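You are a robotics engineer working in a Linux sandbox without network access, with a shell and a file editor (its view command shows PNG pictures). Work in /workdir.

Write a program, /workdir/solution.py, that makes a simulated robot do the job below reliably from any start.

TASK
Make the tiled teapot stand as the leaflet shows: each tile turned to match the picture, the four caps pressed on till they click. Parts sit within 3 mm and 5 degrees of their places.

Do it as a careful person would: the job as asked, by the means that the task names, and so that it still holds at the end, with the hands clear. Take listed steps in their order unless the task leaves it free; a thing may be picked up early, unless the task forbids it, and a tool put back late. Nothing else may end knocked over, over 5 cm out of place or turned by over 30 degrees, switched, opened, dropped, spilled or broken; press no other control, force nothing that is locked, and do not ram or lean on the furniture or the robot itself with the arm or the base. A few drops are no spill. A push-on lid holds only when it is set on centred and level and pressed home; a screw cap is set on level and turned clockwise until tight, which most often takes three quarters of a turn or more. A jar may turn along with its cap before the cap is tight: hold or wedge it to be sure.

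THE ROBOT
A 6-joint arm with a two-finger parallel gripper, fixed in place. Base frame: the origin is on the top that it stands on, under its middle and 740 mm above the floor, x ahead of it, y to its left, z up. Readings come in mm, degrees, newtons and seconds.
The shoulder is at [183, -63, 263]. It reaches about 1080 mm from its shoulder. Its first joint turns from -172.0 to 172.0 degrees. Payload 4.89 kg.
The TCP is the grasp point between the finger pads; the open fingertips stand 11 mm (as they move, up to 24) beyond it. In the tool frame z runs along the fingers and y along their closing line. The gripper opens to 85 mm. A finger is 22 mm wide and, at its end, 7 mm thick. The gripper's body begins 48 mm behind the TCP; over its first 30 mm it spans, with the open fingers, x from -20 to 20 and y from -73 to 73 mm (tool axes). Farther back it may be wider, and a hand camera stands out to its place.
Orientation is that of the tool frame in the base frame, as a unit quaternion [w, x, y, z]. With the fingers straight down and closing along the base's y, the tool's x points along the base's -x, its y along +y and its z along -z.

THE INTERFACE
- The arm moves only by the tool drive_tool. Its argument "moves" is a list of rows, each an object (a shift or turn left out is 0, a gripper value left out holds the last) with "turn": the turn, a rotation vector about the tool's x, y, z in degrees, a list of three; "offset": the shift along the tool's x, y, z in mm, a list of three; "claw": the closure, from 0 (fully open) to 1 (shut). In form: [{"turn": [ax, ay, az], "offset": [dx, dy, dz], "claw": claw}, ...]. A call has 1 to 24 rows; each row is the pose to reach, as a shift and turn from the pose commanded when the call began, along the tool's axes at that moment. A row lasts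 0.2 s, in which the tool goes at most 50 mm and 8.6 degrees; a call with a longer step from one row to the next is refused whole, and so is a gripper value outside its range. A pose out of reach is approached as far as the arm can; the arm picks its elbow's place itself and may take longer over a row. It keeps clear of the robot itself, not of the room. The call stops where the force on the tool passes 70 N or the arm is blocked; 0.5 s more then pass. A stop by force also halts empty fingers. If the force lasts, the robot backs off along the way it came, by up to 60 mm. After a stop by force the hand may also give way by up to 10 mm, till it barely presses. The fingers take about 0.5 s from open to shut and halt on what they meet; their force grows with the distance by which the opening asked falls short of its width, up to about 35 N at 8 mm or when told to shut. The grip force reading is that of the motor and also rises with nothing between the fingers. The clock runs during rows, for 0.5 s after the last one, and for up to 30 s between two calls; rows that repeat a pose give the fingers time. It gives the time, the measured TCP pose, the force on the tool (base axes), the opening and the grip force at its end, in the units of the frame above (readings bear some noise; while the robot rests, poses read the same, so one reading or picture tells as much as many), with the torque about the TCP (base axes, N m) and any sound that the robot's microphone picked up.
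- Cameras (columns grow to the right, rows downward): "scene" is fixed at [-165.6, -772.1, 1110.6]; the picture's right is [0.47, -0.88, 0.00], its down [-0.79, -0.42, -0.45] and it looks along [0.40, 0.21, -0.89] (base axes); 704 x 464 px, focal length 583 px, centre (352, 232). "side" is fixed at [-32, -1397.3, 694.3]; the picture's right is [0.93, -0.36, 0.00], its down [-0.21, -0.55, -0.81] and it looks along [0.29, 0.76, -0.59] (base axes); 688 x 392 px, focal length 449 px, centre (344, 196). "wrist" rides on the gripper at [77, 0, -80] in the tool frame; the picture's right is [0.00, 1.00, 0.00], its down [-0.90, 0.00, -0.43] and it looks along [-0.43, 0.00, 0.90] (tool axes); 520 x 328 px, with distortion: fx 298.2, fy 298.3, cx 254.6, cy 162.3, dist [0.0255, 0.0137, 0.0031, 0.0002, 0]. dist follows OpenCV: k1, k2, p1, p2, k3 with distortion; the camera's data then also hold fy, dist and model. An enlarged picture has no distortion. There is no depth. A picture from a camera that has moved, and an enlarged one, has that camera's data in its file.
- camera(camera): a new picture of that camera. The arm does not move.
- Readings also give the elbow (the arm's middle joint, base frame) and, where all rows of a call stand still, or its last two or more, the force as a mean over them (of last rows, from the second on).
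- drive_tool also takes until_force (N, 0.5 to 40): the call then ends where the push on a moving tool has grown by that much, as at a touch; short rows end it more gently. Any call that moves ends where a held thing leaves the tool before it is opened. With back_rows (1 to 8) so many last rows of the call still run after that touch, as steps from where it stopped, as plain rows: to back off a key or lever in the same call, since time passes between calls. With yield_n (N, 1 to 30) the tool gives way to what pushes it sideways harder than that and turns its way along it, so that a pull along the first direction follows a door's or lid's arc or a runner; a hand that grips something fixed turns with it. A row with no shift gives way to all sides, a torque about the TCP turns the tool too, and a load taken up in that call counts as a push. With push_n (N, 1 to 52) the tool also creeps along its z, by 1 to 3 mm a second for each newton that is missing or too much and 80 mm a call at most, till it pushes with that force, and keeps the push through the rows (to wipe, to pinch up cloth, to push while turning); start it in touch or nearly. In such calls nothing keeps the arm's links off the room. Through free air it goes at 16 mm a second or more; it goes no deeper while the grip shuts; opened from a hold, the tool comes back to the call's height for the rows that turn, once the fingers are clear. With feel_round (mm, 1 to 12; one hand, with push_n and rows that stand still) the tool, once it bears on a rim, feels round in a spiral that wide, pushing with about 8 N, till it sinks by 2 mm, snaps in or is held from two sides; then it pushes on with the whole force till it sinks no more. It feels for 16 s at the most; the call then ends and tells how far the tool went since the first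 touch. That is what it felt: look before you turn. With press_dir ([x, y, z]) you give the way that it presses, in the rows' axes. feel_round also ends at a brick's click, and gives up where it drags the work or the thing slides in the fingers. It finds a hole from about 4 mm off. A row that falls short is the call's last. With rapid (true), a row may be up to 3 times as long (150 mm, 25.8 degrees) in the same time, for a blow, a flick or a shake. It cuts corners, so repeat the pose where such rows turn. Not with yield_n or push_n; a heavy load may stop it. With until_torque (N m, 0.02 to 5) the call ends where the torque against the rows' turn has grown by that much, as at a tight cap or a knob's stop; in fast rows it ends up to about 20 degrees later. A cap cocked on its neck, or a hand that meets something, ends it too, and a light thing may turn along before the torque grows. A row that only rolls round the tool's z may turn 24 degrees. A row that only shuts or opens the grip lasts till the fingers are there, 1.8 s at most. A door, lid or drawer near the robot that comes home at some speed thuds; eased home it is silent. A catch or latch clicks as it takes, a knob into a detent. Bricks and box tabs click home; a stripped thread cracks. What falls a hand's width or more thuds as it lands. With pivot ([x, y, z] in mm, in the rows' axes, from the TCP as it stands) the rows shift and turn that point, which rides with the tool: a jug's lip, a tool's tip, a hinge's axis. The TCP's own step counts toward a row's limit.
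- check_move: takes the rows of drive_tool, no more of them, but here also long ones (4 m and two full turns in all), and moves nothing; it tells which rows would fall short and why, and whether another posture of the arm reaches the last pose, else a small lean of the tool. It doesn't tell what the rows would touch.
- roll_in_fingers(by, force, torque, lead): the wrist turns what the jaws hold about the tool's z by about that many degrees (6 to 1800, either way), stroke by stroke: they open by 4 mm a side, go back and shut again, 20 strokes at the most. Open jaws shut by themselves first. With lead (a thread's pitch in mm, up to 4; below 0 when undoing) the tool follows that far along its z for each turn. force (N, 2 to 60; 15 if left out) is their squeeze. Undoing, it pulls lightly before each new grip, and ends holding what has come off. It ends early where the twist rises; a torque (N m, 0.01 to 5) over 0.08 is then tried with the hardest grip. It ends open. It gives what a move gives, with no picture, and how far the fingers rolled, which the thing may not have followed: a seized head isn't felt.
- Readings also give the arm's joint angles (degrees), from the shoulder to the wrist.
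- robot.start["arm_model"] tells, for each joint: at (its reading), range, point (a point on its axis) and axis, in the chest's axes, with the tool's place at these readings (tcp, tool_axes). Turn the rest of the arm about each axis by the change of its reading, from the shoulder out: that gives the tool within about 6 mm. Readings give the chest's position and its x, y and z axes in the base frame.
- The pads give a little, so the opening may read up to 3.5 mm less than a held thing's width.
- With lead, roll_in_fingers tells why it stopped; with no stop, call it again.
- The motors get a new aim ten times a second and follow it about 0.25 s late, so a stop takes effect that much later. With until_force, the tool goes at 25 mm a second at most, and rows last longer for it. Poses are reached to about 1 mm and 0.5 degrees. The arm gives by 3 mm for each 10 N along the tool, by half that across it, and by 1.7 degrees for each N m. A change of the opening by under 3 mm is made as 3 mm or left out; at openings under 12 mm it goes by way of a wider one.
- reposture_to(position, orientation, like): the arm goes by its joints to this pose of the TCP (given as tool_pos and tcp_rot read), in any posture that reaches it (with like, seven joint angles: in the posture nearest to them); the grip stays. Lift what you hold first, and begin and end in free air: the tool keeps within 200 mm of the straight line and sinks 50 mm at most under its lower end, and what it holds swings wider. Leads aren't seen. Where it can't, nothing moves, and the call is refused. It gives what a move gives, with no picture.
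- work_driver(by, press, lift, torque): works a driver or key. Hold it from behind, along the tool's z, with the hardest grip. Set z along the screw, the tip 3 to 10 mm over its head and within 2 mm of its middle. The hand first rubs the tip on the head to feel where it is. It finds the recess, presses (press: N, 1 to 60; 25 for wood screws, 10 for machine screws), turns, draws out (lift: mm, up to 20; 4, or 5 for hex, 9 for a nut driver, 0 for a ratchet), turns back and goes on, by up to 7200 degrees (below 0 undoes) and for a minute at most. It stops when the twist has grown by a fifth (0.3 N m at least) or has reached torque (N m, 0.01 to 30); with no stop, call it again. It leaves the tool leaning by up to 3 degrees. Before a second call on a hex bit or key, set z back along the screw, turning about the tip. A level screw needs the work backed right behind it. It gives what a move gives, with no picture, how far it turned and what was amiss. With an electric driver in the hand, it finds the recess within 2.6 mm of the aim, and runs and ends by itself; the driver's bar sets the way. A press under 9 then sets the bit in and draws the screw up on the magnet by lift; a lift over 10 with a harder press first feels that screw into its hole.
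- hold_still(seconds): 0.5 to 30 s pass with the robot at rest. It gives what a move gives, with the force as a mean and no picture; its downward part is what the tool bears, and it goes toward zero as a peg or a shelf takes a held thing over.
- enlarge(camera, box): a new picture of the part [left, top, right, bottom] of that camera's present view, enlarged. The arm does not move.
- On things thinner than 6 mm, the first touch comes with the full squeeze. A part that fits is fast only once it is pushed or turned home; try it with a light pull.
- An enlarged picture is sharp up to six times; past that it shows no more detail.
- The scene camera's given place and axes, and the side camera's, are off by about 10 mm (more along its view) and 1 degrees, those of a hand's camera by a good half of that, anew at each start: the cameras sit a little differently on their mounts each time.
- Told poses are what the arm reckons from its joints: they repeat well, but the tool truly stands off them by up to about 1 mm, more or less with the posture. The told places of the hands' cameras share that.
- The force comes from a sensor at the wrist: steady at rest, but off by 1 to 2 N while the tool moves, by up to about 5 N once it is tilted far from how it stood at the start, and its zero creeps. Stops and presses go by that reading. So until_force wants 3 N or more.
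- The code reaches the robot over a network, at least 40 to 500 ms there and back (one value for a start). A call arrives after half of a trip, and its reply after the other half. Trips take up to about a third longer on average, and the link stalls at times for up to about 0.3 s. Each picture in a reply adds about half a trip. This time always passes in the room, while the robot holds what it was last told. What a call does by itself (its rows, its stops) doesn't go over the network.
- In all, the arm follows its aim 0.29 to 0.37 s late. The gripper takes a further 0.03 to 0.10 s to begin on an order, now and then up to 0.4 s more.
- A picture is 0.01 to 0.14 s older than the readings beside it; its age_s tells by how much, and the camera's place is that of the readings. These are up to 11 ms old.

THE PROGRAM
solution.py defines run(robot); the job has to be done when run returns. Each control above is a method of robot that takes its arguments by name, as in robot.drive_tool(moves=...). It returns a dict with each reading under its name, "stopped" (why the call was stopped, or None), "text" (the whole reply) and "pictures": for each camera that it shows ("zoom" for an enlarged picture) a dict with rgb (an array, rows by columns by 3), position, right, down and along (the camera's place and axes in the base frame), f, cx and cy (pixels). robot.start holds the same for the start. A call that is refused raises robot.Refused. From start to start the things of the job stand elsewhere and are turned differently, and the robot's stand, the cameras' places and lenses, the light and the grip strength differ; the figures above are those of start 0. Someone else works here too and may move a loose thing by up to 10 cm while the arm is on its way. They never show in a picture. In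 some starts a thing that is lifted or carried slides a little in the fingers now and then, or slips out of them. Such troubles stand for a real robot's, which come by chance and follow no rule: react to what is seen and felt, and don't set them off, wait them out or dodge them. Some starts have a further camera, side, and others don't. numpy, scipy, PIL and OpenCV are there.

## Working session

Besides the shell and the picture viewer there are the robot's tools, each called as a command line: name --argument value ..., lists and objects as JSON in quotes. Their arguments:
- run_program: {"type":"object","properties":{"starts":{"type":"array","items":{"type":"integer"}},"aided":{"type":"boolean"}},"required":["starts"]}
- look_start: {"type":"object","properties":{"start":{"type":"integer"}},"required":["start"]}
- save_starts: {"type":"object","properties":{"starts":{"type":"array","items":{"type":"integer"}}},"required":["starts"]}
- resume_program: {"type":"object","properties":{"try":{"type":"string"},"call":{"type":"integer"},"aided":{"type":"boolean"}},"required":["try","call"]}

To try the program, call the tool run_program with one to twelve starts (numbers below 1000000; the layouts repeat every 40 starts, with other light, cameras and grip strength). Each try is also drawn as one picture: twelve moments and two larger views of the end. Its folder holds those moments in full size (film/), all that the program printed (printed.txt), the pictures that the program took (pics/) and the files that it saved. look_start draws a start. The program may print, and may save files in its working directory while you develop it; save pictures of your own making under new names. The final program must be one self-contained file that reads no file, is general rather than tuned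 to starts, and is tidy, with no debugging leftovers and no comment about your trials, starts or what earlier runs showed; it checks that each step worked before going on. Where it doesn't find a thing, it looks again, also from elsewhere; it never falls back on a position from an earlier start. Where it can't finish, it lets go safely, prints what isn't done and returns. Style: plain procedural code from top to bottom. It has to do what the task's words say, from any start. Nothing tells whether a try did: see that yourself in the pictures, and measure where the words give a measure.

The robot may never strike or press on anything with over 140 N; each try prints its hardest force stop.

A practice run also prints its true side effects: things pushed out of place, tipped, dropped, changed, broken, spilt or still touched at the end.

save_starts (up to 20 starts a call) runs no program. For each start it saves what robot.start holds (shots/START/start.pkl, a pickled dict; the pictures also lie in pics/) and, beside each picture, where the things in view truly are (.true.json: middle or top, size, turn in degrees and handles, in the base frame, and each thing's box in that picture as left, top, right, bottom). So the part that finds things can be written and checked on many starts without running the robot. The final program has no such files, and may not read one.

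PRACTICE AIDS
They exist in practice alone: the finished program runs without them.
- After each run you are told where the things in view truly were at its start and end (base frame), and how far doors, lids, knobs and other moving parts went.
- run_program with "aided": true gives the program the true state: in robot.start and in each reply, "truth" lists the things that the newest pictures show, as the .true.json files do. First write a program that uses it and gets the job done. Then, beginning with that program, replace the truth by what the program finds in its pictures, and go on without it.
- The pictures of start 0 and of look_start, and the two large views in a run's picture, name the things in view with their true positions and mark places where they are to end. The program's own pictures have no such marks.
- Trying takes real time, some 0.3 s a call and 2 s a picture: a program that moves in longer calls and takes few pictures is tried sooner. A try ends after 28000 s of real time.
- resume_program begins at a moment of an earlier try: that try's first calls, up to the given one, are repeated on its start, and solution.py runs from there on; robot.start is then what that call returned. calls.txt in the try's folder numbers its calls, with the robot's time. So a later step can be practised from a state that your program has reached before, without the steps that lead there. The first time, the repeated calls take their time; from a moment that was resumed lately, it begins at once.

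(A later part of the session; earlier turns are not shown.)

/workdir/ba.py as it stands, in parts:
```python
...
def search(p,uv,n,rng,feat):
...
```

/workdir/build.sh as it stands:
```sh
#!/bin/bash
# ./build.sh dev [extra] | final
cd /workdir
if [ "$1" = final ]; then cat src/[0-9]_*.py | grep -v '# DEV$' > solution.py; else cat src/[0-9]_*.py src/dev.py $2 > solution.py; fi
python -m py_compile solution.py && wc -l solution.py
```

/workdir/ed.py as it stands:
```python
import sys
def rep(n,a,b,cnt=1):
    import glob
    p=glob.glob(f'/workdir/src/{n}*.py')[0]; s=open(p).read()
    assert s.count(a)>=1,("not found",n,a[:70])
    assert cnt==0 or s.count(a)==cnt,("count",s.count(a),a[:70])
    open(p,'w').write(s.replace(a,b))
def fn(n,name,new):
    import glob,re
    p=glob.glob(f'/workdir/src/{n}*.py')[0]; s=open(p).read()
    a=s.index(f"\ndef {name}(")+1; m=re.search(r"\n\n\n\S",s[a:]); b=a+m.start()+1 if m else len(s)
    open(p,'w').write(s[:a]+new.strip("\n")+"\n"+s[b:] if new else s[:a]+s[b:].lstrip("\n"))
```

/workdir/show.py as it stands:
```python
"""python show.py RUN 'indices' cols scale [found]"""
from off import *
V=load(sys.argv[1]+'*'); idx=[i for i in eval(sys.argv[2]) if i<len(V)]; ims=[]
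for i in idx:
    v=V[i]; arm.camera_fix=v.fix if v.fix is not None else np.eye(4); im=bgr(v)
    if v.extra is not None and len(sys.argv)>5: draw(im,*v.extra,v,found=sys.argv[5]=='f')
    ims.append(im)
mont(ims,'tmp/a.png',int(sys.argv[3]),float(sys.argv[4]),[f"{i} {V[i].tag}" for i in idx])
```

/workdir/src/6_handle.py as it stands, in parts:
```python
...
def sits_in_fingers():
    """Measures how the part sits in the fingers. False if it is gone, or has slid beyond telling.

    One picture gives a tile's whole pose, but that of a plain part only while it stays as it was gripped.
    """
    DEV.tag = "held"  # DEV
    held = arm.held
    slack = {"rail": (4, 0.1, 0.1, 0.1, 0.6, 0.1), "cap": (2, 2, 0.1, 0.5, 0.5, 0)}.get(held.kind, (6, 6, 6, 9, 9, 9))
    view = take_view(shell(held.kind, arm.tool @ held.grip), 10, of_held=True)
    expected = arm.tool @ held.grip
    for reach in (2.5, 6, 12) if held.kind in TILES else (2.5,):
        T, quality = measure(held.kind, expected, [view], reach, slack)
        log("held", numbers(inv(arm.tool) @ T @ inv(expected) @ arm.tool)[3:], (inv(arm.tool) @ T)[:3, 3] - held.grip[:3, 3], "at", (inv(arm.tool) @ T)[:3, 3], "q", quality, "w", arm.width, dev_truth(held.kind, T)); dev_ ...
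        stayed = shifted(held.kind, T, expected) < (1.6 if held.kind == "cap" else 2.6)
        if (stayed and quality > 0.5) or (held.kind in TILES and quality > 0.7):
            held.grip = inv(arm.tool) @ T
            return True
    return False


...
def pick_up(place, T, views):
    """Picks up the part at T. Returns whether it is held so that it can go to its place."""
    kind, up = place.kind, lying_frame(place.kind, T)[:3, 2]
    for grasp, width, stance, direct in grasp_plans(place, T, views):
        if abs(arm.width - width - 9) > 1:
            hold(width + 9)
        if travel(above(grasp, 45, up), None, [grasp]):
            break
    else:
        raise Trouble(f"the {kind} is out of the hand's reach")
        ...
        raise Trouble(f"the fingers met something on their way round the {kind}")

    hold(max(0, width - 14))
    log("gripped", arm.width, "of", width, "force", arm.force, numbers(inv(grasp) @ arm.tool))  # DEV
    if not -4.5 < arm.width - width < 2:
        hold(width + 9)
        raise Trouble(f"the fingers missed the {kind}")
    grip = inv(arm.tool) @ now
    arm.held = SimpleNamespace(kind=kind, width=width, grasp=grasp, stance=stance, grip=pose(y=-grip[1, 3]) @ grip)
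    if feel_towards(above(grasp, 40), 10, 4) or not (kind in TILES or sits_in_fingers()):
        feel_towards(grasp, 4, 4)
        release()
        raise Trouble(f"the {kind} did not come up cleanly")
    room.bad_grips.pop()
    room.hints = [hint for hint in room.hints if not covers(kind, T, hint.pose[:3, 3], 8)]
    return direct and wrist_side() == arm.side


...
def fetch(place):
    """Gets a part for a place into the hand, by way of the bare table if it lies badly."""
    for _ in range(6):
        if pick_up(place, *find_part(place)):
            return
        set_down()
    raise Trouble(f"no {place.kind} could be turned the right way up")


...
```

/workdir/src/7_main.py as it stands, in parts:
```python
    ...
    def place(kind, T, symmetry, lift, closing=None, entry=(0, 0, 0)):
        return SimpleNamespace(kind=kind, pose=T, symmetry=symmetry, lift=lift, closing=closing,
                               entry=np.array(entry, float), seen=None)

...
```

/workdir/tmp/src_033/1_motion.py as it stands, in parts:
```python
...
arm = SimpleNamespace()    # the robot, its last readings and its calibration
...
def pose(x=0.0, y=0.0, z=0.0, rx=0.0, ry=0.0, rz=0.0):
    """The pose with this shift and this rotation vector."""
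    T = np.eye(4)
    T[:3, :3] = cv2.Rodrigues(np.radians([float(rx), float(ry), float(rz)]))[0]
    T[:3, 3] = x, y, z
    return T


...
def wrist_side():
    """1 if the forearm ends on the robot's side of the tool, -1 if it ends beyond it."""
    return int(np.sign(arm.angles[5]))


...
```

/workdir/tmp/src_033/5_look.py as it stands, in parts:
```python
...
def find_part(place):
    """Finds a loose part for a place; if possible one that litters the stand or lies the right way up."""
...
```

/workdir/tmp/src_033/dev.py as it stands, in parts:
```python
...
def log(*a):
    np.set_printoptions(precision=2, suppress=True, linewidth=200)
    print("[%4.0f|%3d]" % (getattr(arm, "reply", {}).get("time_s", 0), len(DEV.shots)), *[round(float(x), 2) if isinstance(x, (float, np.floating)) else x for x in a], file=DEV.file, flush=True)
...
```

```bash
cd /workdir && ./lg 034_start52 0 2100 170 | sed 's/| truth.*//' | grep -e 'plan cost' -e TROUBLE -e '=====' -e ' -> ' -e held -e gripp -e 'set down'; python show.py 033_start11 '[257,258,263,264,272,273]' 3 0.8 m
```

```text
[1276| 0] ===== cap [ 82. -82.] call 807
[1296| 4] -> [ 164.01 -787.91 7.92] yaw 71.29 tilt 90.0 q 0.85 
[1296| 4] plan cost 338.81 yaw -19.56 lean 0.0 stance [0. 0. 0.] False room 260.98
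[1309| 5] gripped 15.1 of 15.9 force [-0.4 -0.2 0.5] [-0.11 0.36 0.22 0.09 -0.13 0.13]
[1312| 6] held [0. 0.82 0.01] [ 0.11 0.05 -0.17] at [12.26 0.05 17.55] q 1.0 w 15.1 
[1324| 8] set down 0.2 [ 104.6 -604.63 8.22] 89.14
[1341| 12] -> [ 104.53 -604.74 8.41] yaw -11.49 tilt 89.57 q 0.92 
[1361| 16] -> [ 104.6 -604.76 8.26] yaw -12.17 tilt 89.82 q 0.92 
[1361| 16] plan cost 190.37 yaw 160.3 lean 50.0 stance [ 0. -33. 0.] False room 181.35
[1375| 17] gripped 16.1 of 15.9 force [-0.9 0.5 -0.5] [-0.21 -0.5 -0. 0.2 0.05 -0.04]
[1378| 18] held [-0.04 -0.56 0.04] [ 0.51 0.11 -0.56] at [-3.32 0.11 22.55] q 0.95 w 16.1 
[1392| 20] set down 0.25 [ 24.55 -814.87 9.44] 6.01
[1414| 24] -> [ 23.71 -814.69 6. ] yaw 0.0 tilt 0.0 q 0.86 
[1414| 24] plan cost 203.64 yaw 30.0 lean 0.0 stance [0. 0. 0.] True room 368.29
[1426| 25] gripped 15.6 of 15.9 force [-0.7 0.1 0.3] [-0.36 -0.33 -0.14 0.14 -0.08 -0.02]
[1429| 26] held [-0. -0.15 0. ] [ 0.06 0.13 -0.09] at [ 0.45 0.13 20.18] q 1.0 w 15.6 
[1432| 26] !! stopped in row 5: the held thing left the tool; the commanded pose is now the measured one
[1432| 26] TROUBLE the arm stopped on its way: stopped in row 5: the held thing left the tool; the commanded pose is now the measured one
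[1433| 26] ===== cap [ 82. -82.] call 903
[1447| 30] -> [ 86.82 -812.77 6. ] yaw 0.0 tilt 180.0 q 0.87 
[1467| 34] -> [ 86.87 -812.71 6. ] yaw 0.0 tilt 180.0 q 0.76 
[1467| 34] plan cost 206.55 yaw -150.0 lean 50.0 stance [ 0. -33. 0.] False room 211.0
[1483| 35] gripped 15.6 of 15.9 force [-1.6 0.1 0.5] [ 0.04 0.01 -0.03 0.01 0.13 0.34]
[1486| 36] held [ 0.18 -0.7 0.22] [0.34 0.11 0.35] at [-5.87 0.11 23.11] q 0.84 w 15.6 
[1502| 38] set down -0.05 [ 104.51 -604.65 9.95] 96.36
[1524| 42] -> [ 106.87 -609.59 8.01] yaw 42.14 tilt 89.71 q 0.85 
[1544| 46] -> [ 106.87 -609.49 8.04] yaw 27.36 tilt 89.64 q 0.86 
[1544| 46] plan cost 191.95 yaw -150.6 lean 50.0 stance [ 0. -33. 0.] False room 206.04
[1564| 47] gripped 16.1 of 15.9 force [-1. -0.1 -0.1] [-0.35 -0.13 -0.2 -0.16 -0.12 0.06]
[1567| 48] held [-0.04 -0.66 0.03] [ 0.27 0.15 -0.42] at [-3.51 0.15 23.04] q 0.9 w 16.1 
[1580| 50] set down 0.35 [ 24.74 -814.39 9.19] 6.03
[1602| 54] -> [ 24.55 -814.94 6. ] yaw 0.0 tilt 0.0 q 0.81 
[1602| 54] plan cost 204.57 yaw 45.0 lean 0.0 stance [0. 0. 0.] True room 376.48
[1615| 55] gripped 15.6 of 15.9 force [-0.6 -0.8 0. ] [-0.16 0.16 0.26 0. -0. -0.03]
[1618| 56] held [-0.01 -0.14 -0. ] [ 0.31 0.11 -0.07] at [ 0.46 0.11 19.77] q 1.0 w 15.6 
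[1626| 58] held [-0.02 -0.13 -0. ] [ 0.05 -0.02 -0.07] at [ 0.51 0.09 19.7 ] q 1.0 w 15.6 
[1642| 58] ===== None None call 1023
```

View /workdir/tmp/a.png

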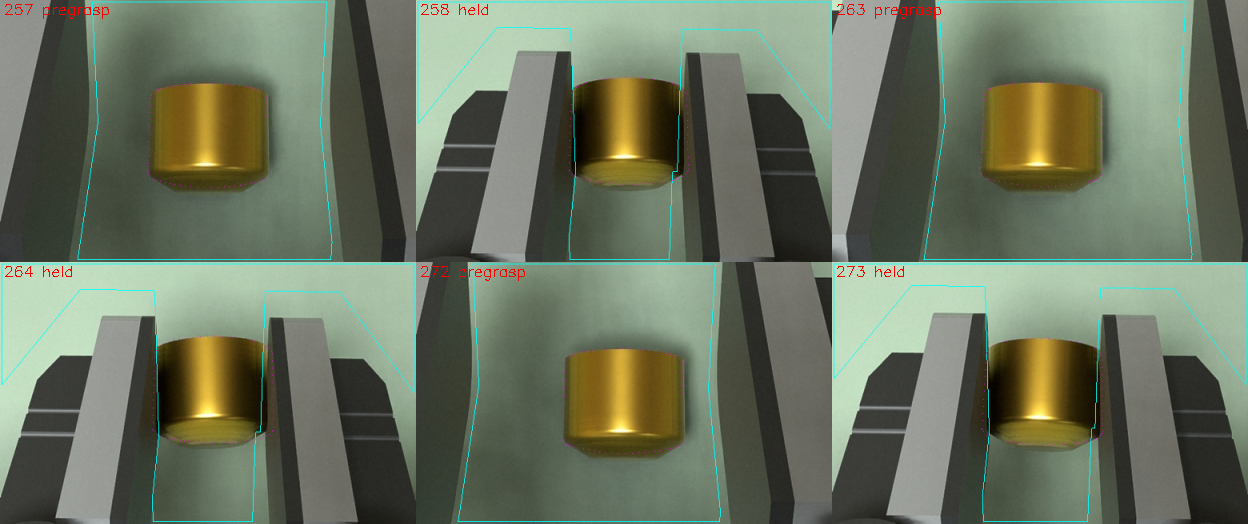

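```bash
cd /workdir && python - <<'E'
from ed import *
rep(6,'''(1.6 if held.kind == "cap" else 2.6)''','''(4 if not held.direct else 1.6 if held.kind == "cap" else 2.6)''')
rep(6,'''    arm.held = SimpleNamespace(kind=kind, width=width, grasp=grasp, stance=stance, grip=pose(y=-grip[1, 3]) @ grip)
''','''    arm.held = SimpleNamespace(kind=kind, width=width, grasp=grasp, stance=stance, grip=pose(y=-grip[1, 3]) @ grip,
                               direct=direct and wrist_side() == arm.side)
''')
rep(6,'''    return direct and wrist_side() == arm.side
''','')
rep(6,'''    """Picks up the part at T. Returns whether it is held so that it can go to its place."""''','''    """Picks up the part at T; if possible so that it can go straight to its place."""''')
rep(6,'''        if pick_up(place, *find_part(place)):
            return
''','''        pick_up(place, *find_part(place))
        if arm.held.direct:
            return
''')
E
./build.sh dev; rm -rf tmp/src_035; cp -r src tmp/src_035; df -h . | tail -1
```

```text
1818 solution.py
/dev/vda        252G  5.1G   77G   7% /
```

run_program --starts '[80,81,82,84,85,87,88,89,90,91,92,94]' --aided true

```text
start 80: the program ran to its end; ended at 1378 s after 906 calls; force stops 0; side effects: none; picture: runs/035_start80/film.png
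truly, at the start (base frame, mm): slate base middle [341.0, -581.0, 18.0], turned -98.0 degrees; flower tile middle [321.0, -348.0, 16.0], turned -174.0 degrees; border tile middle [220.0, -174.0, 16.0], turned -2.0 degrees; corner tile middle [459.0, -262.0, 14.0], turned 127.0 degrees; border tile middle [287.0, -189.0, 16.0], turned -1.0 degrees; corner tile middle [220.0, -260.0, 16.0], turned 2.0 degrees; border tile middle [443.0, -361.0, 16.0], turned -10.0 degrees; corner tile middle [326.0, -256.0, 16.0], turned -15.0 degrees; border tile middle [397.0, -124.0, 14.0], turned 64.0 degrees; corner tile middle [220.0, -346.0, 16.0], turned -178.0 degrees; frame rail middle [268.0, -841.0, 16.0], turned -93.0 degrees; frame rail middle [313.0, -949.0, 16.0], turned -81.0 degrees; frame rail middle [377.0, -846.0, 16.0], turned -93.0 degrees; frame rail middle [429.0, -849.0, 16.0], turned -93.0 degrees; corner cap middle [243.0, -720.0, 15.0], turned -6.0 degrees; corner cap middle [95.0, -863.0, 6.0], turned -66.0 degrees
truly, at the end (base frame, mm): 
A step failed: the arm did not get there: stopped in row 6: the held thing left the tool; the commanded pose is now the measured one.
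The stand is finished.

start 81: the program ran to its end; ended at 1175 s after 822 calls; force stops 0; side effects: none; picture: runs/035_start81/film.png
truly, at the start (base frame, mm): slate base middle [347.0, -564.0, 18.0], turned -105.0 degrees; flower tile middle [296.0, -376.0, 16.0], turned 95.0 degrees; border tile middle [220.0, -174.0, 16.0], turned -2.0 degrees; corner tile middle [461.0, -243.0, 13.0], turned 117.0 degrees; border tile middle [313.0, -222.0, 16.0], turned -107.0 degrees; corner tile middle [220.0, -260.0, 16.0], turned 2.0 degrees; border tile middle [395.0, -377.0, 16.0], turned -11.0 degrees; corner tile middle [299.0, -290.0, 16.0], turned 4.0 degrees; border tile middle [421.0, -125.0, 15.0], turned -121.0 degrees; corner tile middle [220.0, -346.0, 16.0], turned -178.0 degrees; frame rail middle [273.0, -858.0, 16.0], turned -85.0 degrees; frame rail middle [341.0, -807.0, 16.0], turned 98.0 degrees; frame rail middle [382.0, -850.0, 16.0], turned -85.0 degrees; frame rail middle [434.0, -846.0, 16.0], turned -85.0 degrees; corner cap middle [185.0, -768.0, 15.0], turned -153.0 degrees; corner cap middle [191.0, -908.0, 15.0], turned 123.0 degrees
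truly, at the end (base frame, mm): slate base middle [347.0, -564.0, 18.0], turned -105.0 degrees; flower tile middle [347.0, -563.0, 21.0], turned 75.0 degrees; border tile middle [359.0, -516.0, 21.0], turned 165.0 degrees; corner tile middle [313.0, -505.0, 21.0], turned -105.0 degrees; border tile middle [394.0, -576.0, 21.0], turned 75.0 degrees; corner tile middle [381.0, -622.0, 21.0], turned 75.0 degrees; border tile middle [334.0, -609.0, 21.0], turned -15.0 degrees; corner tile middle [288.0, -598.0, 21.0], turned -15.0 degrees; border tile middle [300.0, -551.0, 21.0], turned -105.0 degrees; corner tile middle [406.0, -529.0, 21.0], turned 165.0 degrees; frame rail middle [368.0, -484.0, 21.0], turned -15.0 degrees; frame rail middle [326.0, -643.0, 21.0], turned -15.0 degrees; frame rail middle [426.0, -585.0, 21.0], turned -105.0 degrees; frame rail middle [268.0, -543.0, 21.0], turned -105.0 degrees; corner cap middle [247.0, -622.0, 35.0], turned 27.0 degrees; corner cap middle [406.0, -664.0, 35.0], turned -41.0 degrees
A step failed: the rail did not come up cleanly.
The stand is finished.

start 82: the program ran to its end; ended at 1414 s after 1007 calls; force stops 0; side effects: none; picture: runs/035_start82/film.png
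truly, at the start (base frame, mm): slate base middle [344.0, -537.0, 18.0], turned -92.0 degrees; flower tile middle [351.0, -330.0, 16.0], turned 88.0 degrees; border tile middle [220.0, -174.0, 16.0], turned -2.0 degrees; corner tile middle [444.0, -245.0, 16.0], turned -69.0 degrees; border tile middle [301.0, -153.0, 16.0], turned -142.0 degrees; corner tile middle [223.0, -282.0, 16.0], turned -179.0 degrees; border tile middle [426.0, -393.0, 15.0], turned -82.0 degrees; corner tile middle [310.0, -260.0, 16.0], turned 88.0 degrees; border tile middle [443.0, -167.0, 16.0], turned 74.0 degrees; corner tile middle [220.0, -346.0, 16.0], turned -178.0 degrees; frame rail middle [270.0, -830.0, 16.0], turned -87.0 degrees; frame rail middle [333.0, -900.0, 16.0], turned 103.0 degrees; frame rail middle [379.0, -824.0, 16.0], turned -87.0 degrees; frame rail middle [431.0, -822.0, 16.0], turned -87.0 degrees; corner cap middle [116.0, -771.0, 6.0], turned 168.0 degrees; corner cap middle [120.0, -820.0, 6.0], turned 111.0 degrees
truly, at the end (base frame, mm): 
The stand is finished.

start 84: the program ran to its end; ended at 1273 s after 855 calls; force stops 0; side effects: none; picture: runs/035_start84/film.png
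truly, at the start (base frame, mm): slate base middle [347.0, -540.0, 18.0], turned -98.0 degrees; flower tile middle [304.0, -381.0, 16.0], turned 80.0 degrees; border tile middle [220.0, -174.0, 16.0], turned -2.0 degrees; corner tile middle [458.0, -155.0, 13.0], turned -87.0 degrees; border tile middle [316.0, -200.0, 16.0], turned -173.0 degrees; corner tile middle [220.0, -260.0, 16.0], turned 2.0 degrees; border tile middle [392.0, -306.0, 16.0], turned -147.0 degrees; corner tile middle [302.0, -291.0, 16.0], turned 37.0 degrees; border tile middle [386.0, -186.0, 16.0], turned 10.0 degrees; corner tile middle [220.0, -346.0, 16.0], turned -178.0 degrees; frame rail middle [281.0, -825.0, 16.0], turned -92.0 degrees; frame rail middle [333.0, -827.0, 16.0], turned -92.0 degrees; frame rail middle [390.0, -830.0, 16.0], turned -92.0 degrees; frame rail middle [442.0, -832.0, 16.0], turned -92.0 degrees; corner cap middle [133.0, -722.0, 6.0], turned -16.0 degrees; corner cap middle [147.0, -984.0, 6.0], turned 25.0 degrees
truly, at the end (base frame, mm): 
A step failed: the arm did not get there: stopped in row 10: the held thing left the tool; the commanded pose is now the measured one.
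A step failed: the arm stopped on its way: stopped in row 5: the held thing left the tool; the commanded pose is now the measured one.
A step failed: the arm stopped on its way: stopped in row 9: the held thing left the tool; the commanded pose is now the measured one.
The stand is finished.

start 85: the program ran to its end; ended at 1634 s after 1178 calls; force stops 0; side effects: none; picture: runs/035_start85/film.png
truly, at the start (base frame, mm): slate base middle [412.0, 89.0, 18.0], turned -38.0 degrees; flower tile middle [267.0, 218.0, 16.0], turned 17.0 degrees; border tile middle [66.0, 245.0, 16.0], turned 43.0 degrees; corner tile middle [258.0, 325.0, 16.0], turned -119.0 degrees; border tile middle [91.0, 344.0, 13.0], turned 131.0 degrees; corner tile middle [127.0, 184.0, 16.0], turned 47.0 degrees; border tile middle [367.0, 265.0, 16.0], turned -136.0 degrees; corner tile middle [156.0, 305.0, 16.0], turned -82.0 degrees; border tile middle [194.0, 372.0, 16.0], turned -43.0 degrees; corner tile middle [188.0, 123.0, 16.0], turned -133.0 degrees; frame rail middle [572.0, -200.0, 16.0], turned -44.0 degrees; frame rail middle [608.0, -162.0, 16.0], turned -44.0 degrees; frame rail middle [648.0, -122.0, 16.0], turned -44.0 degrees; frame rail middle [685.0, -84.0, 16.0], turned -44.0 degrees; corner cap middle [453.0, -152.0, 15.0], turned 81.0 degrees; corner cap middle [424.0, -287.0, 6.0], turned 130.0 degrees
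truly, at the end (base frame, mm): 
A step failed: the arm stopped on its way: stopped in row 6: the held thing left the tool; the commanded pose is now the measured one.
A step failed: the arm did not get there: stopped in row 6: the held thing left the tool; the commanded pose is now the measured one.
The stand is finished.

start 87: the program ran to its end; ended at 1860 s after 1078 calls; force stops 0; side effects: none; picture: runs/035_start87/film.png
truly, at the start (base frame, mm): slate base middle [409.0, 24.0, 18.0], turned -46.0 degrees; flower tile middle [243.0, 168.0, 16.0], turned -113.0 degrees; border tile middle [66.0, 245.0, 16.0], turned 43.0 degrees; corner tile middle [297.0, 350.0, 14.0], turned -166.0 degrees; border tile middle [128.0, 336.0, 16.0], turned 155.0 degrees; corner tile middle [127.0, 184.0, 16.0], turned 47.0 degrees; border tile middle [331.0, 188.0, 13.0], turned -113.0 degrees; corner tile middle [191.0, 247.0, 16.0], turned 133.0 degrees; border tile middle [217.0, 412.0, 16.0], turned 118.0 degrees; corner tile middle [188.0, 123.0, 16.0], turned -133.0 degrees; frame rail middle [563.0, -191.0, 16.0], turned -44.0 degrees; frame rail middle [600.0, -154.0, 16.0], turned -44.0 degrees; frame rail middle [640.0, -113.0, 16.0], turned -44.0 degrees; frame rail middle [676.0, -76.0, 16.0], turned -44.0 degrees; corner cap middle [409.0, -227.0, 6.0], turned -1.0 degrees; corner cap middle [612.0, -307.0, 15.0], turned 139.0 degrees
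truly, at the end (base frame, mm): slate base middle [409.0, 24.0, 18.0], turned -46.0 degrees; flower tile middle [409.0, 24.0, 21.0], turned -136.0 degrees; border tile middle [443.0, -11.0, 21.0], turned 44.0 degrees; corner tile middle [477.0, 23.0, 21.0], turned 134.0 degrees; border tile middle [444.0, 58.0, 21.0], turned 134.0 degrees; corner tile middle [341.0, 25.0, 21.0], turned -46.0 degrees; border tile middle [375.0, -10.0, 21.0], turned -46.0 degrees; corner tile middle [410.0, 92.0, 21.0], turned -136.0 degrees; border tile middle [375.0, 58.0, 21.0], turned -136.0 degrees; corner tile middle [408.0, -45.0, 21.0], turned 44.0 degrees; frame rail middle [352.0, 83.0, 21.0], turned -136.0 degrees; frame rail middle [466.0, -35.0, 21.0], turned -136.0 degrees; frame rail middle [467.0, 81.0, 21.0], turned 134.0 degrees; frame rail middle [350.0, -33.0, 21.0], turned -46.0 degrees; corner cap middle [407.0, -92.0, 36.0], turned -152.0 degrees; corner cap middle [525.0, 23.0, 35.0], turned 18.0 degrees
The stand is finished.

start 88: the program ran to its end; ended at 1408 s after 1015 calls; force stops 0; side effects: none; picture: runs/035_start88/film.png
truly, at the start (base frame, mm): slate base middle [276.0, -556.0, 18.0], turned 89.0 degrees; flower tile middle [308.0, -706.0, 15.0], turned -54.0 degrees; border tile middle [380.0, -926.0, 16.0], turned 178.0 degrees; corner tile middle [200.0, -840.0, 16.0], turned 88.0 degrees; border tile middle [309.0, -968.0, 16.0], turned -30.0 degrees; corner tile middle [380.0, -840.0, 16.0], turned -178.0 degrees; border tile middle [180.0, -767.0, 16.0], turned 155.0 degrees; corner tile middle [290.0, -840.0, 16.0], turned -92.0 degrees; border tile middle [162.0, -919.0, 16.0], turned -89.0 degrees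; corner tile middle [380.0, -754.0, 16.0], turned 2.0 degrees; frame rail middle [340.0, -260.0, 16.0], turned 90.0 degrees; frame rail middle [288.0, -260.0, 16.0], turned 90.0 degrees; frame rail middle [231.0, -260.0, 16.0], turned 90.0 degrees; frame rail middle [179.0, -260.0, 16.0], turned 90.0 degrees; corner cap middle [440.0, -348.0, 10.0], turned 171.0 degrees; corner cap middle [537.0, -281.0, 6.0], turned -102.0 degrees
truly, at the end (base frame, mm): slate base middle [276.0, -556.0, 18.0], turned 89.0 degrees; flower tile middle [275.0, -557.0, 21.0], turned -91.0 degrees; border tile middle [276.0, -508.0, 21.0], turned 179.0 degrees; corner tile middle [226.0, -604.0, 21.0], turned -1.0 degrees; border tile middle [274.0, -605.0, 21.0], turned -1.0 degrees; corner tile middle [228.0, -507.0, 21.0], turned -91.0 degrees; border tile middle [323.0, -557.0, 21.0], turned 89.0 degrees; corner tile middle [324.0, -509.0, 21.0], turned 179.0 degrees; border tile middle [227.0, -555.0, 21.0], turned -91.0 degrees; corner tile middle [322.0, -605.0, 21.0], turned 89.0 degrees; frame rail middle [277.0, -474.0, 21.0], turned 179.0 degrees; frame rail middle [273.0, -639.0, 21.0], turned -1.0 degrees; frame rail middle [358.0, -558.0, 21.0], turned 89.0 degrees; frame rail middle [193.0, -554.0, 21.0], turned 89.0 degrees; corner cap middle [192.0, -636.0, 35.0], turned 39.0 degrees; corner cap middle [356.0, -640.0, 35.0], turned 151.0 degrees
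A step failed: the arm stopped on its way: stopped in row 5: the held thing left the tool; the commanded pose is now the measured one.
A step failed: the arm did not get there: stopped in row 7: the held thing left the tool; the commanded pose is now the measured one.
The stand is finished.

start 89: the program ran to its end; ended at 1636 s after 921 calls; force stops 0; side effects: none; picture: runs/035_start89/film.png
truly, at the start (base frame, mm): slate base middle [296.0, -566.0, 18.0], turned -80.0 degrees; flower tile middle [314.0, -377.0, 16.0], turned 42.0 degrees; border tile middle [220.0, -174.0, 16.0], turned -2.0 degrees; corner tile middle [400.0, -260.0, 16.0], turned -92.0 degrees; border tile middle [310.0, -174.0, 16.0], turned -86.0 degrees; corner tile middle [220.0, -260.0, 16.0], turned 2.0 degrees; border tile middle [455.0, -326.0, 14.0], turned 80.0 degrees; corner tile middle [312.0, -287.0, 16.0], turned -83.0 degrees; border tile middle [380.0, -190.0, 16.0], turned 118.0 degrees; corner tile middle [220.0, -346.0, 16.0], turned -178.0 degrees; frame rail middle [207.0, -699.0, 9.0], turned -179.0 degrees; frame rail middle [291.0, -838.0, 16.0], turned 61.0 degrees; frame rail middle [379.0, -846.0, 16.0], turned -91.0 degrees; frame rail middle [431.0, -846.0, 16.0], turned -91.0 degrees; corner cap middle [92.0, -778.0, 6.0], turned 95.0 degrees; corner cap middle [31.0, -891.0, 6.0], turned -105.0 degrees
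truly, at the end (base frame, mm): slate base middle [296.0, -566.0, 18.0], turned -80.0 degrees; flower tile middle [296.0, -567.0, 21.0], turned 11.0 degrees; border tile middle [343.0, -558.0, 21.0], turned 101.0 degrees; corner tile middle [240.0, -528.0, 21.0], turned -79.0 degrees; border tile middle [305.0, -615.0, 21.0], turned 11.0 degrees; corner tile middle [257.0, -624.0, 21.0], turned 11.0 degrees; border tile middle [248.0, -576.0, 21.0], turned -79.0 degrees; corner tile middle [334.0, -511.0, 21.0], turned -169.0 degrees; border tile middle [287.0, -520.0, 21.0], turned -169.0 degrees; corner tile middle [352.0, -606.0, 21.0], turned 101.0 degrees; frame rail middle [281.0, -486.0, 21.0], turned 11.0 degrees; frame rail middle [311.0, -648.0, 21.0], turned 10.0 degrees; frame rail middle [215.0, -582.0, 21.0], turned 100.0 degrees; frame rail middle [377.0, -552.0, 21.0], turned -80.0 degrees; corner cap middle [230.0, -662.0, 35.0], turned -136.0 degrees; corner cap middle [200.0, -501.0, 35.0], turned 115.0 degrees
A step failed: the rail did not come up cleanly.
The stand is finished.

start 90: the program ran to its end; ended at 1370 s after 944 calls; force stops 0; side effects: none; picture: runs/035_start90/film.png
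truly, at the start (base frame, mm): slate base middle [341.0, -518.0, 18.0], turned -79.0 degrees; flower tile middle [254.0, -347.0, 14.0], turned -17.0 degrees; border tile middle [220.0, -124.0, 16.0], turned -2.0 degrees; corner tile middle [400.0, -211.0, 16.0], turned -92.0 degrees; border tile middle [310.0, -125.0, 16.0], turned -86.0 degrees; corner tile middle [220.0, -210.0, 16.0], turned 2.0 degrees; border tile middle [332.0, -330.0, 16.0], turned 78.0 degrees; corner tile middle [407.0, -297.0, 16.0], turned -119.0 degrees; border tile middle [428.0, -91.0, 16.0], turned -117.0 degrees; corner tile middle [108.0, -338.0, 7.0], turned 179.0 degrees; frame rail middle [261.0, -906.0, 16.0], turned -83.0 degrees; frame rail middle [312.0, -821.0, 16.0], turned -94.0 degrees; frame rail middle [369.0, -825.0, 16.0], turned -94.0 degrees; frame rail middle [421.0, -829.0, 16.0], turned -94.0 degrees; corner cap middle [256.0, -762.0, 15.0], turned -17.0 degrees; corner cap middle [112.0, -821.0, 6.0], turned 63.0 degrees
truly, at the end (base frame, mm): slate base middle [341.0, -518.0, 18.0], turned -79.0 degrees; flower tile middle [341.0, -518.0, 21.0], turned 12.0 degrees; border tile middle [331.0, -471.0, 21.0], turned -169.0 degrees; corner tile middle [379.0, -462.0, 21.0], turned -169.0 degrees; border tile middle [294.0, -527.0, 21.0], turned -79.0 degrees; corner tile middle [398.0, -557.0, 21.0], turned 101.0 degrees; border tile middle [388.0, -509.0, 21.0], turned 101.0 degrees; corner tile middle [284.0, -480.0, 21.0], turned -79.0 degrees; border tile middle [350.0, -566.0, 21.0], turned 11.0 degrees; corner tile middle [303.0, -575.0, 21.0], turned 11.0 degrees; frame rail middle [356.0, -599.0, 21.0], turned -169.0 degrees; frame rail middle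 [324.0, -437.0, 21.0], turned 11.0 degrees; frame rail middle [421.0, -502.0, 21.0], turned -79.0 degrees; frame rail middle [260.0, -534.0, 21.0], turned -79.0 degrees; corner cap middle [437.0, -582.0, 35.0], turned -112.0 degrees; corner cap middle [405.0, -421.0, 35.0], turned 75.0 degrees
The stand is finished.

start 91: the program ran to its end; ended at 1851 s after 1204 calls; force stops 0; side effects: none; picture: runs/035_start91/film.png
truly, at the start (base frame, mm): slate base middle [406.0, 56.0, 18.0], turned -46.0 degrees; flower tile middle [316.0, 185.0, 15.0], turned -90.0 degrees; border tile middle [66.0, 245.0, 16.0], turned 43.0 degrees; corner tile middle [289.0, 360.0, 13.0], turned 123.0 degrees; border tile middle [98.0, 347.0, 14.0], turned 157.0 degrees; corner tile middle [127.0, 184.0, 16.0], turned 47.0 degrees; border tile middle [374.0, 240.0, 14.0], turned -151.0 degrees; corner tile middle [302.0, 277.0, 16.0], turned -38.0 degrees; border tile middle [174.0, 428.0, 13.0], turned 19.0 degrees; corner tile middle [233.0, 116.0, 16.0], turned -136.0 degrees; frame rail middle [566.0, -198.0, 16.0], turned -45.0 degrees; frame rail middle [603.0, -161.0, 16.0], turned -45.0 degrees; frame rail middle [643.0, -121.0, 16.0], turned -45.0 degrees; frame rail middle [680.0, -84.0, 16.0], turned -45.0 degrees; corner cap middle [366.0, -244.0, 6.0], turned 70.0 degrees; corner cap middle [408.0, -347.0, 6.0], turned 164.0 degrees
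truly, at the end (base frame, mm): slate base middle [406.0, 56.0, 18.0], turned -46.0 degrees; flower tile middle [406.0, 56.0, 21.0], turned -46.0 degrees; border tile middle [372.0, 23.0, 21.0], turned -46.0 degrees; corner tile middle [475.0, 55.0, 21.0], turned 134.0 degrees; border tile middle [373.0, 92.0, 21.0], turned -136.0 degrees; corner tile middle [408.0, 125.0, 21.0], turned -136.0 degrees; border tile middle [441.0, 90.0, 21.0], turned 134.0 degrees; corner tile middle [339.0, 58.0, 21.0], turned -46.0 degrees; border tile middle [440.0, 22.0, 21.0], turned 44.0 degrees; corner tile middle [406.0, -12.0, 21.0], turned 44.0 degrees; frame rail middle [463.0, -3.0, 21.0], turned 44.0 degrees; frame rail middle [349.0, 116.0, 21.0], turned 44.0 degrees; frame rail middle [347.0, 0.0, 21.0], turned -46.0 degrees; frame rail middle [39.0, 454.0, 7.0], turned -105.0 degrees; corner cap middle [366.0, -244.0, 6.0], turned 70.0 degrees; corner cap middle [408.0, -347.0, 6.0], turned 164.0 degrees
A step failed: the arm stopped on its way: stopped in row 5: the held thing left the tool; the commanded pose is now the measured one.
A step failed: the rail does not lie flat in its place.
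A step failed: the fingers met something on their way round the rail.
A step failed: the fingers met something on their way round the rail.
A step failed: the fingers met something on their way round the rail.
A step failed: the fingers met something on their way round the rail.
A step failed: the fingers met something on their way round the rail.
A step failed: the fingers met something on their way round the rail.
A step failed: the fingers met something on their way round the rail.
A step failed: the fingers met something on their way round the rail.
A step failed: the fingers met something on their way round the rail.
A step failed: the fingers met something on their way round the rail.
A step failed: the fingers met something on their way round the rail.
A step failed: the fingers met something on their way round the rail.
A step failed: the fingers met something on their way round the rail.
Not done: rail, rail, cap, cap, cap, cap

start 92: the program ran to its end; ended at 1405 s after 913 calls; force stops 0; side effects: none; picture: runs/035_start92/film.png
truly, at the start (base frame, mm): slate base middle [316.0, -491.0, 18.0], turned -102.0 degrees; flower tile middle [310.0, -296.0, 16.0], turned -87.0 degrees; border tile middle [220.0, -124.0, 16.0], turned -2.0 degrees; corner tile middle [423.0, -203.0, 16.0], turned 129.0 degrees; border tile middle [310.0, -124.0, 16.0], turned -86.0 degrees; corner tile middle [225.0, -198.0, 16.0], turned 90.0 degrees; border tile middle [400.0, -296.0, 16.0], turned 177.0 degrees; corner tile middle [310.0, -210.0, 16.0], turned 88.0 degrees; border tile middle [405.0, -90.0, 16.0], turned -167.0 degrees; corner tile middle [220.0, -296.0, 16.0], turned -178.0 degrees; frame rail middle [263.0, -771.0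, 16.0], turned -90.0 degrees; frame rail middle [315.0, -772.0, 16.0], turned -90.0 degrees; frame rail middle [372.0, -772.0, 16.0], turned -90.0 degrees; frame rail middle [424.0, -772.0, 16.0], turned -90.0 degrees; corner cap middle [46.0, -665.0, 6.0], turned -89.0 degrees; corner cap middle [175.0, -825.0, 15.0], turned -146.0 degrees
truly, at the end (base frame, mm): 
A step failed: the leaflet is not to be seen.
The stand is finished.

start 94: the program ran to its end; ended at 1594 s after 866 calls; force stops 0; side effects: none; picture: runs/035_start94/film.png
truly, at the start (base frame, mm): slate base middle [322.0, -557.0, 18.0], turned -62.0 degrees; flower tile middle [349.0, -325.0, 16.0], turned -83.0 degrees; border tile middle [220.0, -174.0, 16.0], turned -2.0 degrees; corner tile middle [400.0, -260.0, 16.0], turned -92.0 degrees; border tile middle [305.0, -148.0, 16.0], turned -57.0 degrees; corner tile middle [220.0, -260.0, 16.0], turned 2.0 degrees; border tile middle [425.0, -333.0, 16.0], turned -61.0 degrees; corner tile middle [310.0, -260.0, 16.0], turned 88.0 degrees; border tile middle [460.0, -158.0, 13.0], turned 13.0 degrees; corner tile middle [220.0, -346.0, 16.0], turned -178.0 degrees; frame rail middle [260.0, -840.0, 16.0], turned -90.0 degrees; frame rail middle [312.0, -840.0, 16.0], turned -90.0 degrees; frame rail middle [369.0, -840.0, 16.0], turned -90.0 degrees; frame rail middle [421.0, -840.0, 16.0], turned -90.0 degrees; corner cap middle [239.0, -723.0, 15.0], turned 167.0 degrees; corner cap middle [150.0, -849.0, 6.0], turned -154.0 degrees
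truly, at the end (base frame, mm): slate base middle [322.0, -557.0, 18.0], turned -62.0 degrees; flower tile middle [323.0, -557.0, 21.0], turned -62.0 degrees; border tile middle [300.0, -514.0, 21.0], turned -152.0 degrees; corner tile middle [342.0, -491.0, 21.0], turned -152.0 degrees; border tile middle [365.0, -534.0, 21.0], turned 118.0 degrees; corner tile middle [257.0, -536.0, 21.0], turned -62.0 degrees; border tile middle [345.0, -599.0, 21.0], turned 28.0 degrees; corner tile middle [303.0, -622.0, 21.0], turned 28.0 degrees; border tile middle [280.0, -579.0, 21.0], turned -62.0 degrees; corner tile middle [387.0, -576.0, 21.0], turned 118.0 degrees; frame rail middle [283.0, -484.0, 21.0], turned 28.0 degrees; frame rail middle [361.0, -629.0, 21.0], turned 28.0 degrees; frame rail middle [395.0, -518.0, 21.0], turned 118.0 degrees; frame rail middle [250.0, -595.0, 21.0], turned -62.0 degrees; corner cap middle [433.0, -590.0, 35.0], turned -104.0 degrees; corner cap middle [211.0, -523.0, 35.0], turned 9.0 degrees
The stand is finished.
```

```bash
cd /workdir && ./lg 035_start87 0 2100 170 | sed 's/| truth/|/' | awk '/===== cap/{f=1} f' | grep -v -e examine -e bore -e 'base check' -e placed -e pregrasp -e SWUNG| cut -c1-150
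```

```text
[1451|199] ===== cap [82. 82.] call 850
[1467|203] -> [ 424.76 -317.71 6. ] yaw 0.0 tilt 0.0 q 0.83 
[1467|203] plan cost 203.73 yaw -90.0 lean 0.0 stance [0. 0. 0.] True room 228.72
[1480|204] gripped 15.9 of 15.9 force [ 0.8 -0.5 0.4] [ 0.47 -0.02 -0.14 -0.08 -0.24 -0.16]
[1483|205] held [-0.01 -0.17 -0. ] [-0.04 0.03 -0.09] at [-0.42 0.03 20.19] q 1.0 w 15.9 
[1515|211] held [ 0.01 -0.13 -0. ] [ 0.06 0.03 -0.09] at [-0.36 0.06 20.1 ] q 1.0 w 15.9 
[1517|211] lined up 0 [-0.41 0.1 -0.36 0.05]
[1519|211] lowered [ 0.52 0.18 1.8 0.27 -0.13 -0.18] F [ 0.6 -0.6 -0.6] [0.12, 0.06, 0.01]
[1527|211] cap top 42.28 [ 0.5 -0.1 0.7]
[1529|211] !! heard: snap
[1529|211] pressed 30 40.98 [-7. -0.4 30.1]
[1531|211] ===== cap [-82. 82.] call 897
[1584|219] -> [ 462.35 -368.65 6. ] yaw 0.0 tilt 0.0 q 0.83 | off [ 53.4 -141.7 0. ] yaw -1.0 tilt 0
[1584|219] plan cost 204.47 yaw 60.0 lean 0.0 stance [0. 0. 0.] True room 280.9
[1597|220] gripped 15.7 of 15.9 force [ 0.6 -0.3 -0.8] [-0.48 0.14 0.06 0.06 -0.1 -0. ]
[1600|221] held [-0.01 -0.15 0. ] [ 0.39 0.03 -0.08] at [ 0.9 0.03 19.71] q 1.0 w 15.7 | off [ 53.2 -140.7 40.3] yaw -1.0 tilt 0
[1609|223] held [-0.02 -0.14 0. ] [ 0.05 0.03 -0.09] at [ 0.95 0.06 19.63] q 1.0 w 15.7 | off [-116. 253. 67.8] yaw -1.0 tilt 0
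[1611|223] lined up 0 [-0.33 -0.11 -0.33 -0.1 ]
[1613|223] lowered [-0.17 -0.1 2.07 -0.1 0.12 0.16] F [ 0.9 0. -1.2] [0.02, 0.08, 0.01]
[1621|223] cap top 42.38 [ 0.2 -0.6 -0.2]
[1623|223] !! heard: snap
[1623|223] pressed 30 40.98 [ 2. -1.1 31. ]
[1625|223] ===== cap [-82. -82.] call 949
[1679|231] -> [ 408.53 -226.58 6. ] yaw 0.0 tilt 0.0 q 0.85 | off [-0.5 0.4 0. ] yaw -1.0 tilt 0
[1679|231] plan cost 203.54 yaw -120.0 lean 0.0 stance [0. 0. 0.] True room 183.94
[1692|232] gripped 15.9 of 15.9 force [ 0.7 -0.3 -0.9] [-0.43 -0.52 -0.34 -0.1 -0.06 0.16]
[1695|233] held [-0.03 -0.15 -0. ] [-0.22 0.01 -0.09] at [ 0.23 0.01 20.24] q 1.0 w 15.9 | off [-0.4 -0.5 -0.2] yaw -1.0 tilt 0
[1726|239] held [-0.02 -0.14 -0. ] [ 0.05 0.03 -0.1 ] at [ 0.28 0.05 20.14] q 1.0 w 15.9 | off [0.1 0.6 0.2] yaw -152.0 tilt 0
[1728|239] lined up 0 [0.59 0.21 0.55 0.23]
[1730|239] lowered [-0.34 -0.06 1.76 -0.08 0.27 -0.1 ] F [-0.2 -0.1 2.1] [0.09, 0.01, 0.0]
[1738|239] !! heard: snap
[1738|239] cap top 42.28 [ 0.3 -0.2 -0.5]
[1740|239] pressed 30 42.18 [-5. 4.1 30.2]
[1742|239] ===== cap [ 82. -82.] call 1014
[1763|243] -> [ 612.64 -306.54 15. ] yaw 0.0 tilt 0.0 q 0.89 | off [0.6 0.5 0. ] yaw 139.0 tilt 0
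[1763|243] plan cost 213.15 yaw -60.0 lean 0.0 stance [0. 0. 0.] True room 311.32
[1786|244] gripped 15.9 of 15.9 force [ 0.8 0.3 -0.5] [ 0.2 -0.19 -0.24 -0.1 0.06 0.1 ]
[1789|245] held [ 0. -0.14 -0. ] [-0.15 0.02 -0.1 ] at [-0.37 0.02 20.31] q 1.0 w 15.9 | off [-0.3 -0.4 -0.6] yaw 138.0 tilt 0
[1800|247] held [-0.03 -0.14 -0. ] [ 0.07 0. -0.08] at [-0.3 0.02 20.23] q 1.0 w 15.9 | off [ 0.3 -0.2 0.4] yaw 18.0 tilt 0
[1802|247] lined up 0 [ 0.13 -0.09 0.14 -0.09]
[1805|247] lowered [-0.19 0.5 1.97 -0.04 0.24 -0.08] F [ 0.5 0.4 -0.2] [-0.02, 0.07, 0.02]
[1813|247] cap top 42.28 [ 0.2 -0.1 0.6]
[1815|247] !! heard: snap
[1815|247] pressed 30 40.88 [-8. 1.6 30.9]
[1817|247] ===== None None call 1052
```

```bash
cd /workdir && ./lg 035_start91 0 2100 170 | sed 's/| truth/|/' | awk '/===== rail \[-82/{f=1} f' | grep -v  -e bore -e 'base check' -e placed -e pregrasp | cut -c1-150 | head -70
```

```text
[1064|161] ===== rail [-82. 0.] call 701
[1086|164] SWUNG -1 [ 435.88 -136.81 150. ] [-39.6 25. 0. 105.8 -49.2 -90. 89.8]
[1111|168] SWUNG 1 [ 435.88 -136.81 150. ] [-39.7 2.6 0. 136.2 138.6 89.9 90.1]
[1114|169] examine rail [679.39 -83.28 16.23] 2.0 [(0.98, 2), (0.89, 54)]
[1123|170] SWUNG -1 [ 435.88 -136.81 150. ] [-39.6 25.1 0. 105.7 -49.4 -90. -90.1]
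[1126|171] -> [679.37 -83.33 16.32] yaw 135.06 tilt 179.8 q 0.83 | off [-0.6 0.7 0.3] yaw -45.0 tilt 180
[1126|171] plan cost 253.3 yaw -44.94 lean 0.0 stance [0. 0. 0.] True room 66.43
[1136|171] SWUNG 1 [ 435.88 -136.81 150. ] [-39.6 2.6 0. 136.4 139. 89.9 90.2]
[1151|172] gripped 17.9 of 18.0 force [-0.3 0.2 2. ] [ 0.17 -0.48 0.22 0.04 0.11 -0.01]
[1154|173] held [-0.01 0.49 -0.08] [ 0.38 -0.09 -0. ] at [-8.35 -0.09 24.98] q 0.86 w 17.9 | off [-0. -0.2 0.6] yaw -45.0 tilt 180
[1165|175] free spot [ 38.94 453.39 0. ] 0.11 -0.21 0.13
[1172|175] set down 1.65 [ 38.98 453.82 9.18] 179.95
[1188|175] SWUNG -1 [ 435.88 -136.81 150. ] [-39.7 25. 0. 105.8 -49.1 -89.8 89.7]
[1190|176] examine rail [ 642.24 -120.56 16.46] 2.0 [(0.98, 2)]
[1199|177] SWUNG 1 [ 435.88 -136.81 150. ] [-39.7 2.7 0. 136.3 138.9 89.8 -90. ]
[1202|178] -> [ 642.49 -120.65 16.32] yaw 134.95 tilt 179.92 q 0.96 | off [-0.5 0.3 0.3] yaw -45.0 tilt 180
[1202|178] plan cost 259.52 yaw -45.05 lean 0.0 stance [0. 0. 0.] True room 115.55
[1213|178] SWUNG -1 [ 435.88 -136.81 150. ] [-39.6 25.1 0. 105.7 -49.2 -89.9 89.9]
[1222|179] gripped 17.9 of 18.0 force [0.7 0.4 0.9] [ 0.13 0.21 -0.68 -0.26 -0.02 0.09]
[1225|180] held [-0. 0.44 0.01] [ 0.27 -0.05 -0.01] at [-8.37 -0.05 26.02] q 0.76 w 17.9 | off [-0.2 0.4 -0.7] yaw -45.0 tilt 180
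[1232|182] held [-0. -0.47 0.01] [-0.25 -0.01 0.02] at [-8.63 -0.06 26.04] q 0.81 w 17.9 | off [-0.5 0.3 3.1] yaw -46.0 tilt 179
[1233|182] lined up 0 [-0.04 0.29 0.07 0.37]
[1236|182] lowered [-0.08 0.24 -2.48 -0.16 0.24 -0.11] F [0.5 0.6 0.2] [-0.1, 0.04, 0.01]
[1244|182] rail top 33.88 5.88 [0.6 0.3 1.6]
[1246|182] rubbed 33.78 [ 6.3 -5.1 12.7]
[1252|182] rail top 33.88 5.88 [1. 0. 1.8]
[1254|182] rubbed 33.78 [-4.2 5.2 13.1]
[1260|182] rail top 33.68 5.68 [0.4 0.5 1.6]
[1263|182] rubbed 33.38 [ 7.6 -7. 18.8]
[1269|182] rail top 34.18 6.18 [0.6 0. 1.5]
[1272|182] rubbed 33.88 [-6.4 7.3 19.1]
[1278|182] rail top 33.98 5.98 [ 0.2 -0.1 1.3]
[1282|182] rubbed 29.48 [ 6.7 -5.9 14.7]
[1288|182] rail top 33.68 5.68 [0.9 0.4 1.5]
[1292|182] rubbed 32.98 [-7.5 8.5 24.8]
[1298|182] rail top 29.68 1.68 [0.2 0.2 2. ]
[1304|182] rail top 33.78 5.78 [-0.1 0.4 0.8]
[1308|182] rubbed 33.08 [-8.8 9.1 24.7]
[1309|182] TROUBLE the rail does not lie flat in its place
[1309|182] ===== rail [-82. 0.] call 839
[1333|186] examine rail [346.6 -0.11 21. ] 3.0 [(0.68, 18)]
[1336|188] -> [346.6 -0.11 22.13] yaw 133.67 tilt 179.74 q 0.99 | off [-0.4 -0.1 1.1] yaw -46.0 tilt 180
[1336|188] plan cost 624.36 yaw 133.67 lean 0.0 stance [0. 0. 0.] True room 95.09
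[1354|189] TROUBLE the fingers met something on their way round the rail
[1354|189] ===== rail [-82. 0.] call 865
[1371|193] examine rail [346.6 -0.11 22.13] 2.0 [(0.69, 20)]
[1374|195] -> [346.6 -0.11 22.6 ] yaw 133.67 tilt 179.88 q 0.97 | off [-0.4 -0.1 1.6] yaw -46.0 tilt 180
[1374|195] plan cost 695.15 yaw -46.33 lean 0.0 stance [0. 0. 0.] True room 136.57
[1385|196] TROUBLE the fingers met something on their way round the rail
[1385|196] ===== rail [-82. 0.] call 889
[1412|201] examine rail [346.6 -0.11 22.6 ] 2.0 [(0.67, 20)]
[1415|203] -> [346.6 -0.11 22.78] yaw 133.67 tilt 179.73 q 0.98 | off [-0.4 -0.1 1.8] yaw -46.0 tilt 180
[1415|203] plan cost 747.15 yaw -46.33 lean 0.0 stance [0. 0. 0.] True room 131.98
[1426|204] TROUBLE the fingers met something on their way round the rail
[1426|204] ===== rail [-82. 0.] call 917
[1454|209] examine rail [346.6 -0.11 22.78] 2.0 [(0.68, 20)]
[1456|211] -> [346.6 -0.11 22.15] yaw 133.67 tilt 179.63 q 0.93 | off [-0.4 -0.1 1.2] yaw -46.0 tilt 180
[1456|211] plan cost 820.36 yaw 133.67 lean 0.0 stance [0. 0. 0.] False room 62.82
[1474|212] TROUBLE the fingers met something on their way round the rail
[1474|212] ===== rail [-82. 0.] call 946
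[1499|219] examine rail [346.6 -0.11 22.15] 2.0 [(0.68, 20)]
[1502|221] -> [346.6 -0.11 22.25] yaw 133.67 tilt 179.78 q 1.0 | off [-0.4 -0.1 1.2] yaw -46.0 tilt 180
[1502|221] plan cost 823.62 yaw -46.33 lean 0.0 stance [0. 0. 0.] False room 168.66
[1513|222] TROUBLE the fingers met something on their way round the rail
[1513|222] ===== rail [-82. 0.] call 979
[1538|226] examine rail [346.6 -0.11 22.25] 2.0 [(0.68, 18)]
[1540|228] -> [346.6 -0.11 22.37] yaw 133.67 tilt 179.7 q 0.97 | off [-0.4 -0.1 1.4] yaw -46.0 tilt 180
[1540|228] plan cost 846.68 yaw 133.67 lean 0.0 stance [0. 0. 0.] True room 97.36
[1558|229] TROUBLE the fingers met something on their way round the rail
[1558|229] ===== rail [-82. 0.] call 1005
```

```bash
cd /workdir && cat > t11.py <<'E'
import glob,re,collections
C=collections.Counter(); rows=[]
for f in sorted(glob.glob('runs/0[23]*/log.txt')):
    L=[l.rstrip() for l in open(f) if not re.search('check:|anchor|SWUNG',l)]
    for i,l in enumerate(L):
        if 'heard' in l:
            nxt=next((m for m in L[i+1:] if '!!' not in m),'] end'); C[(re.search('heard: *([^|]*)',l).group(1).strip(),' '.join(nxt.split(']',1)[1].split()[:2]) if 'pressed' in nxt or ' top' in nxt else nxt.split(']',1)[1].split()[0])]+=1
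        if 'cap top' in l:
            pre=[m for m in L[max(0,i-4):i] if 'heard' in m]; seq=[]
            for m in L[i+1:i+9]:
                if 'heard' in m: seq.append('SNAP')
                elif 'pressed' in m: seq.append('%s:%s'%tuple(m.split(']',1)[1].split()[1:3]))
                else: break
            top=float(l.split('cap top')[1].split()[0])
            last=float([s for s in seq if ':' in s][-1].split(':')[1]) if any(':' in s for s in seq) else top
            rows.append((round(top-last,1),f.split('/')[1],'PRE' if pre else '',top,seq))
for k,v in C.most_common(): print(v,k)
print(len(rows),collections.Counter(r[0] for r in rows).most_common())
for r in rows:
    if r[0]<0.9 or r[2] or r[0]>2 or r[4].count('SNAP')!=1: print(r)
E
python t11.py
```

```text
167 ('snap', 'pressed 30')
5 ('snap', 'pressed 18')
3 ('snap', 'felt')
3 ('snap', 'cap top')
2 ('snap', 'end')
1 ('thud', 'TROUBLE')
1 ('snap', '=====')
172 [(1.4, 42), (1.3, 38), (1.2, 33), (1.5, 20), (1.1, 14), (1.6, 11), (1.0, 5), (0.1, 4), (1.7, 2), (0.9, 2), (1.8, 1)]
(0.1, '021_start17', '', 42.28, ['SNAP', '18:42.18'])
(0.1, '028_start11', 'PRE', 42.38, ['30:42.28'])
(0.1, '028_start47', 'PRE', 42.38, ['30:42.28'])
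(0.1, '035_start87', 'PRE', 42.28, ['30:42.18'])
```

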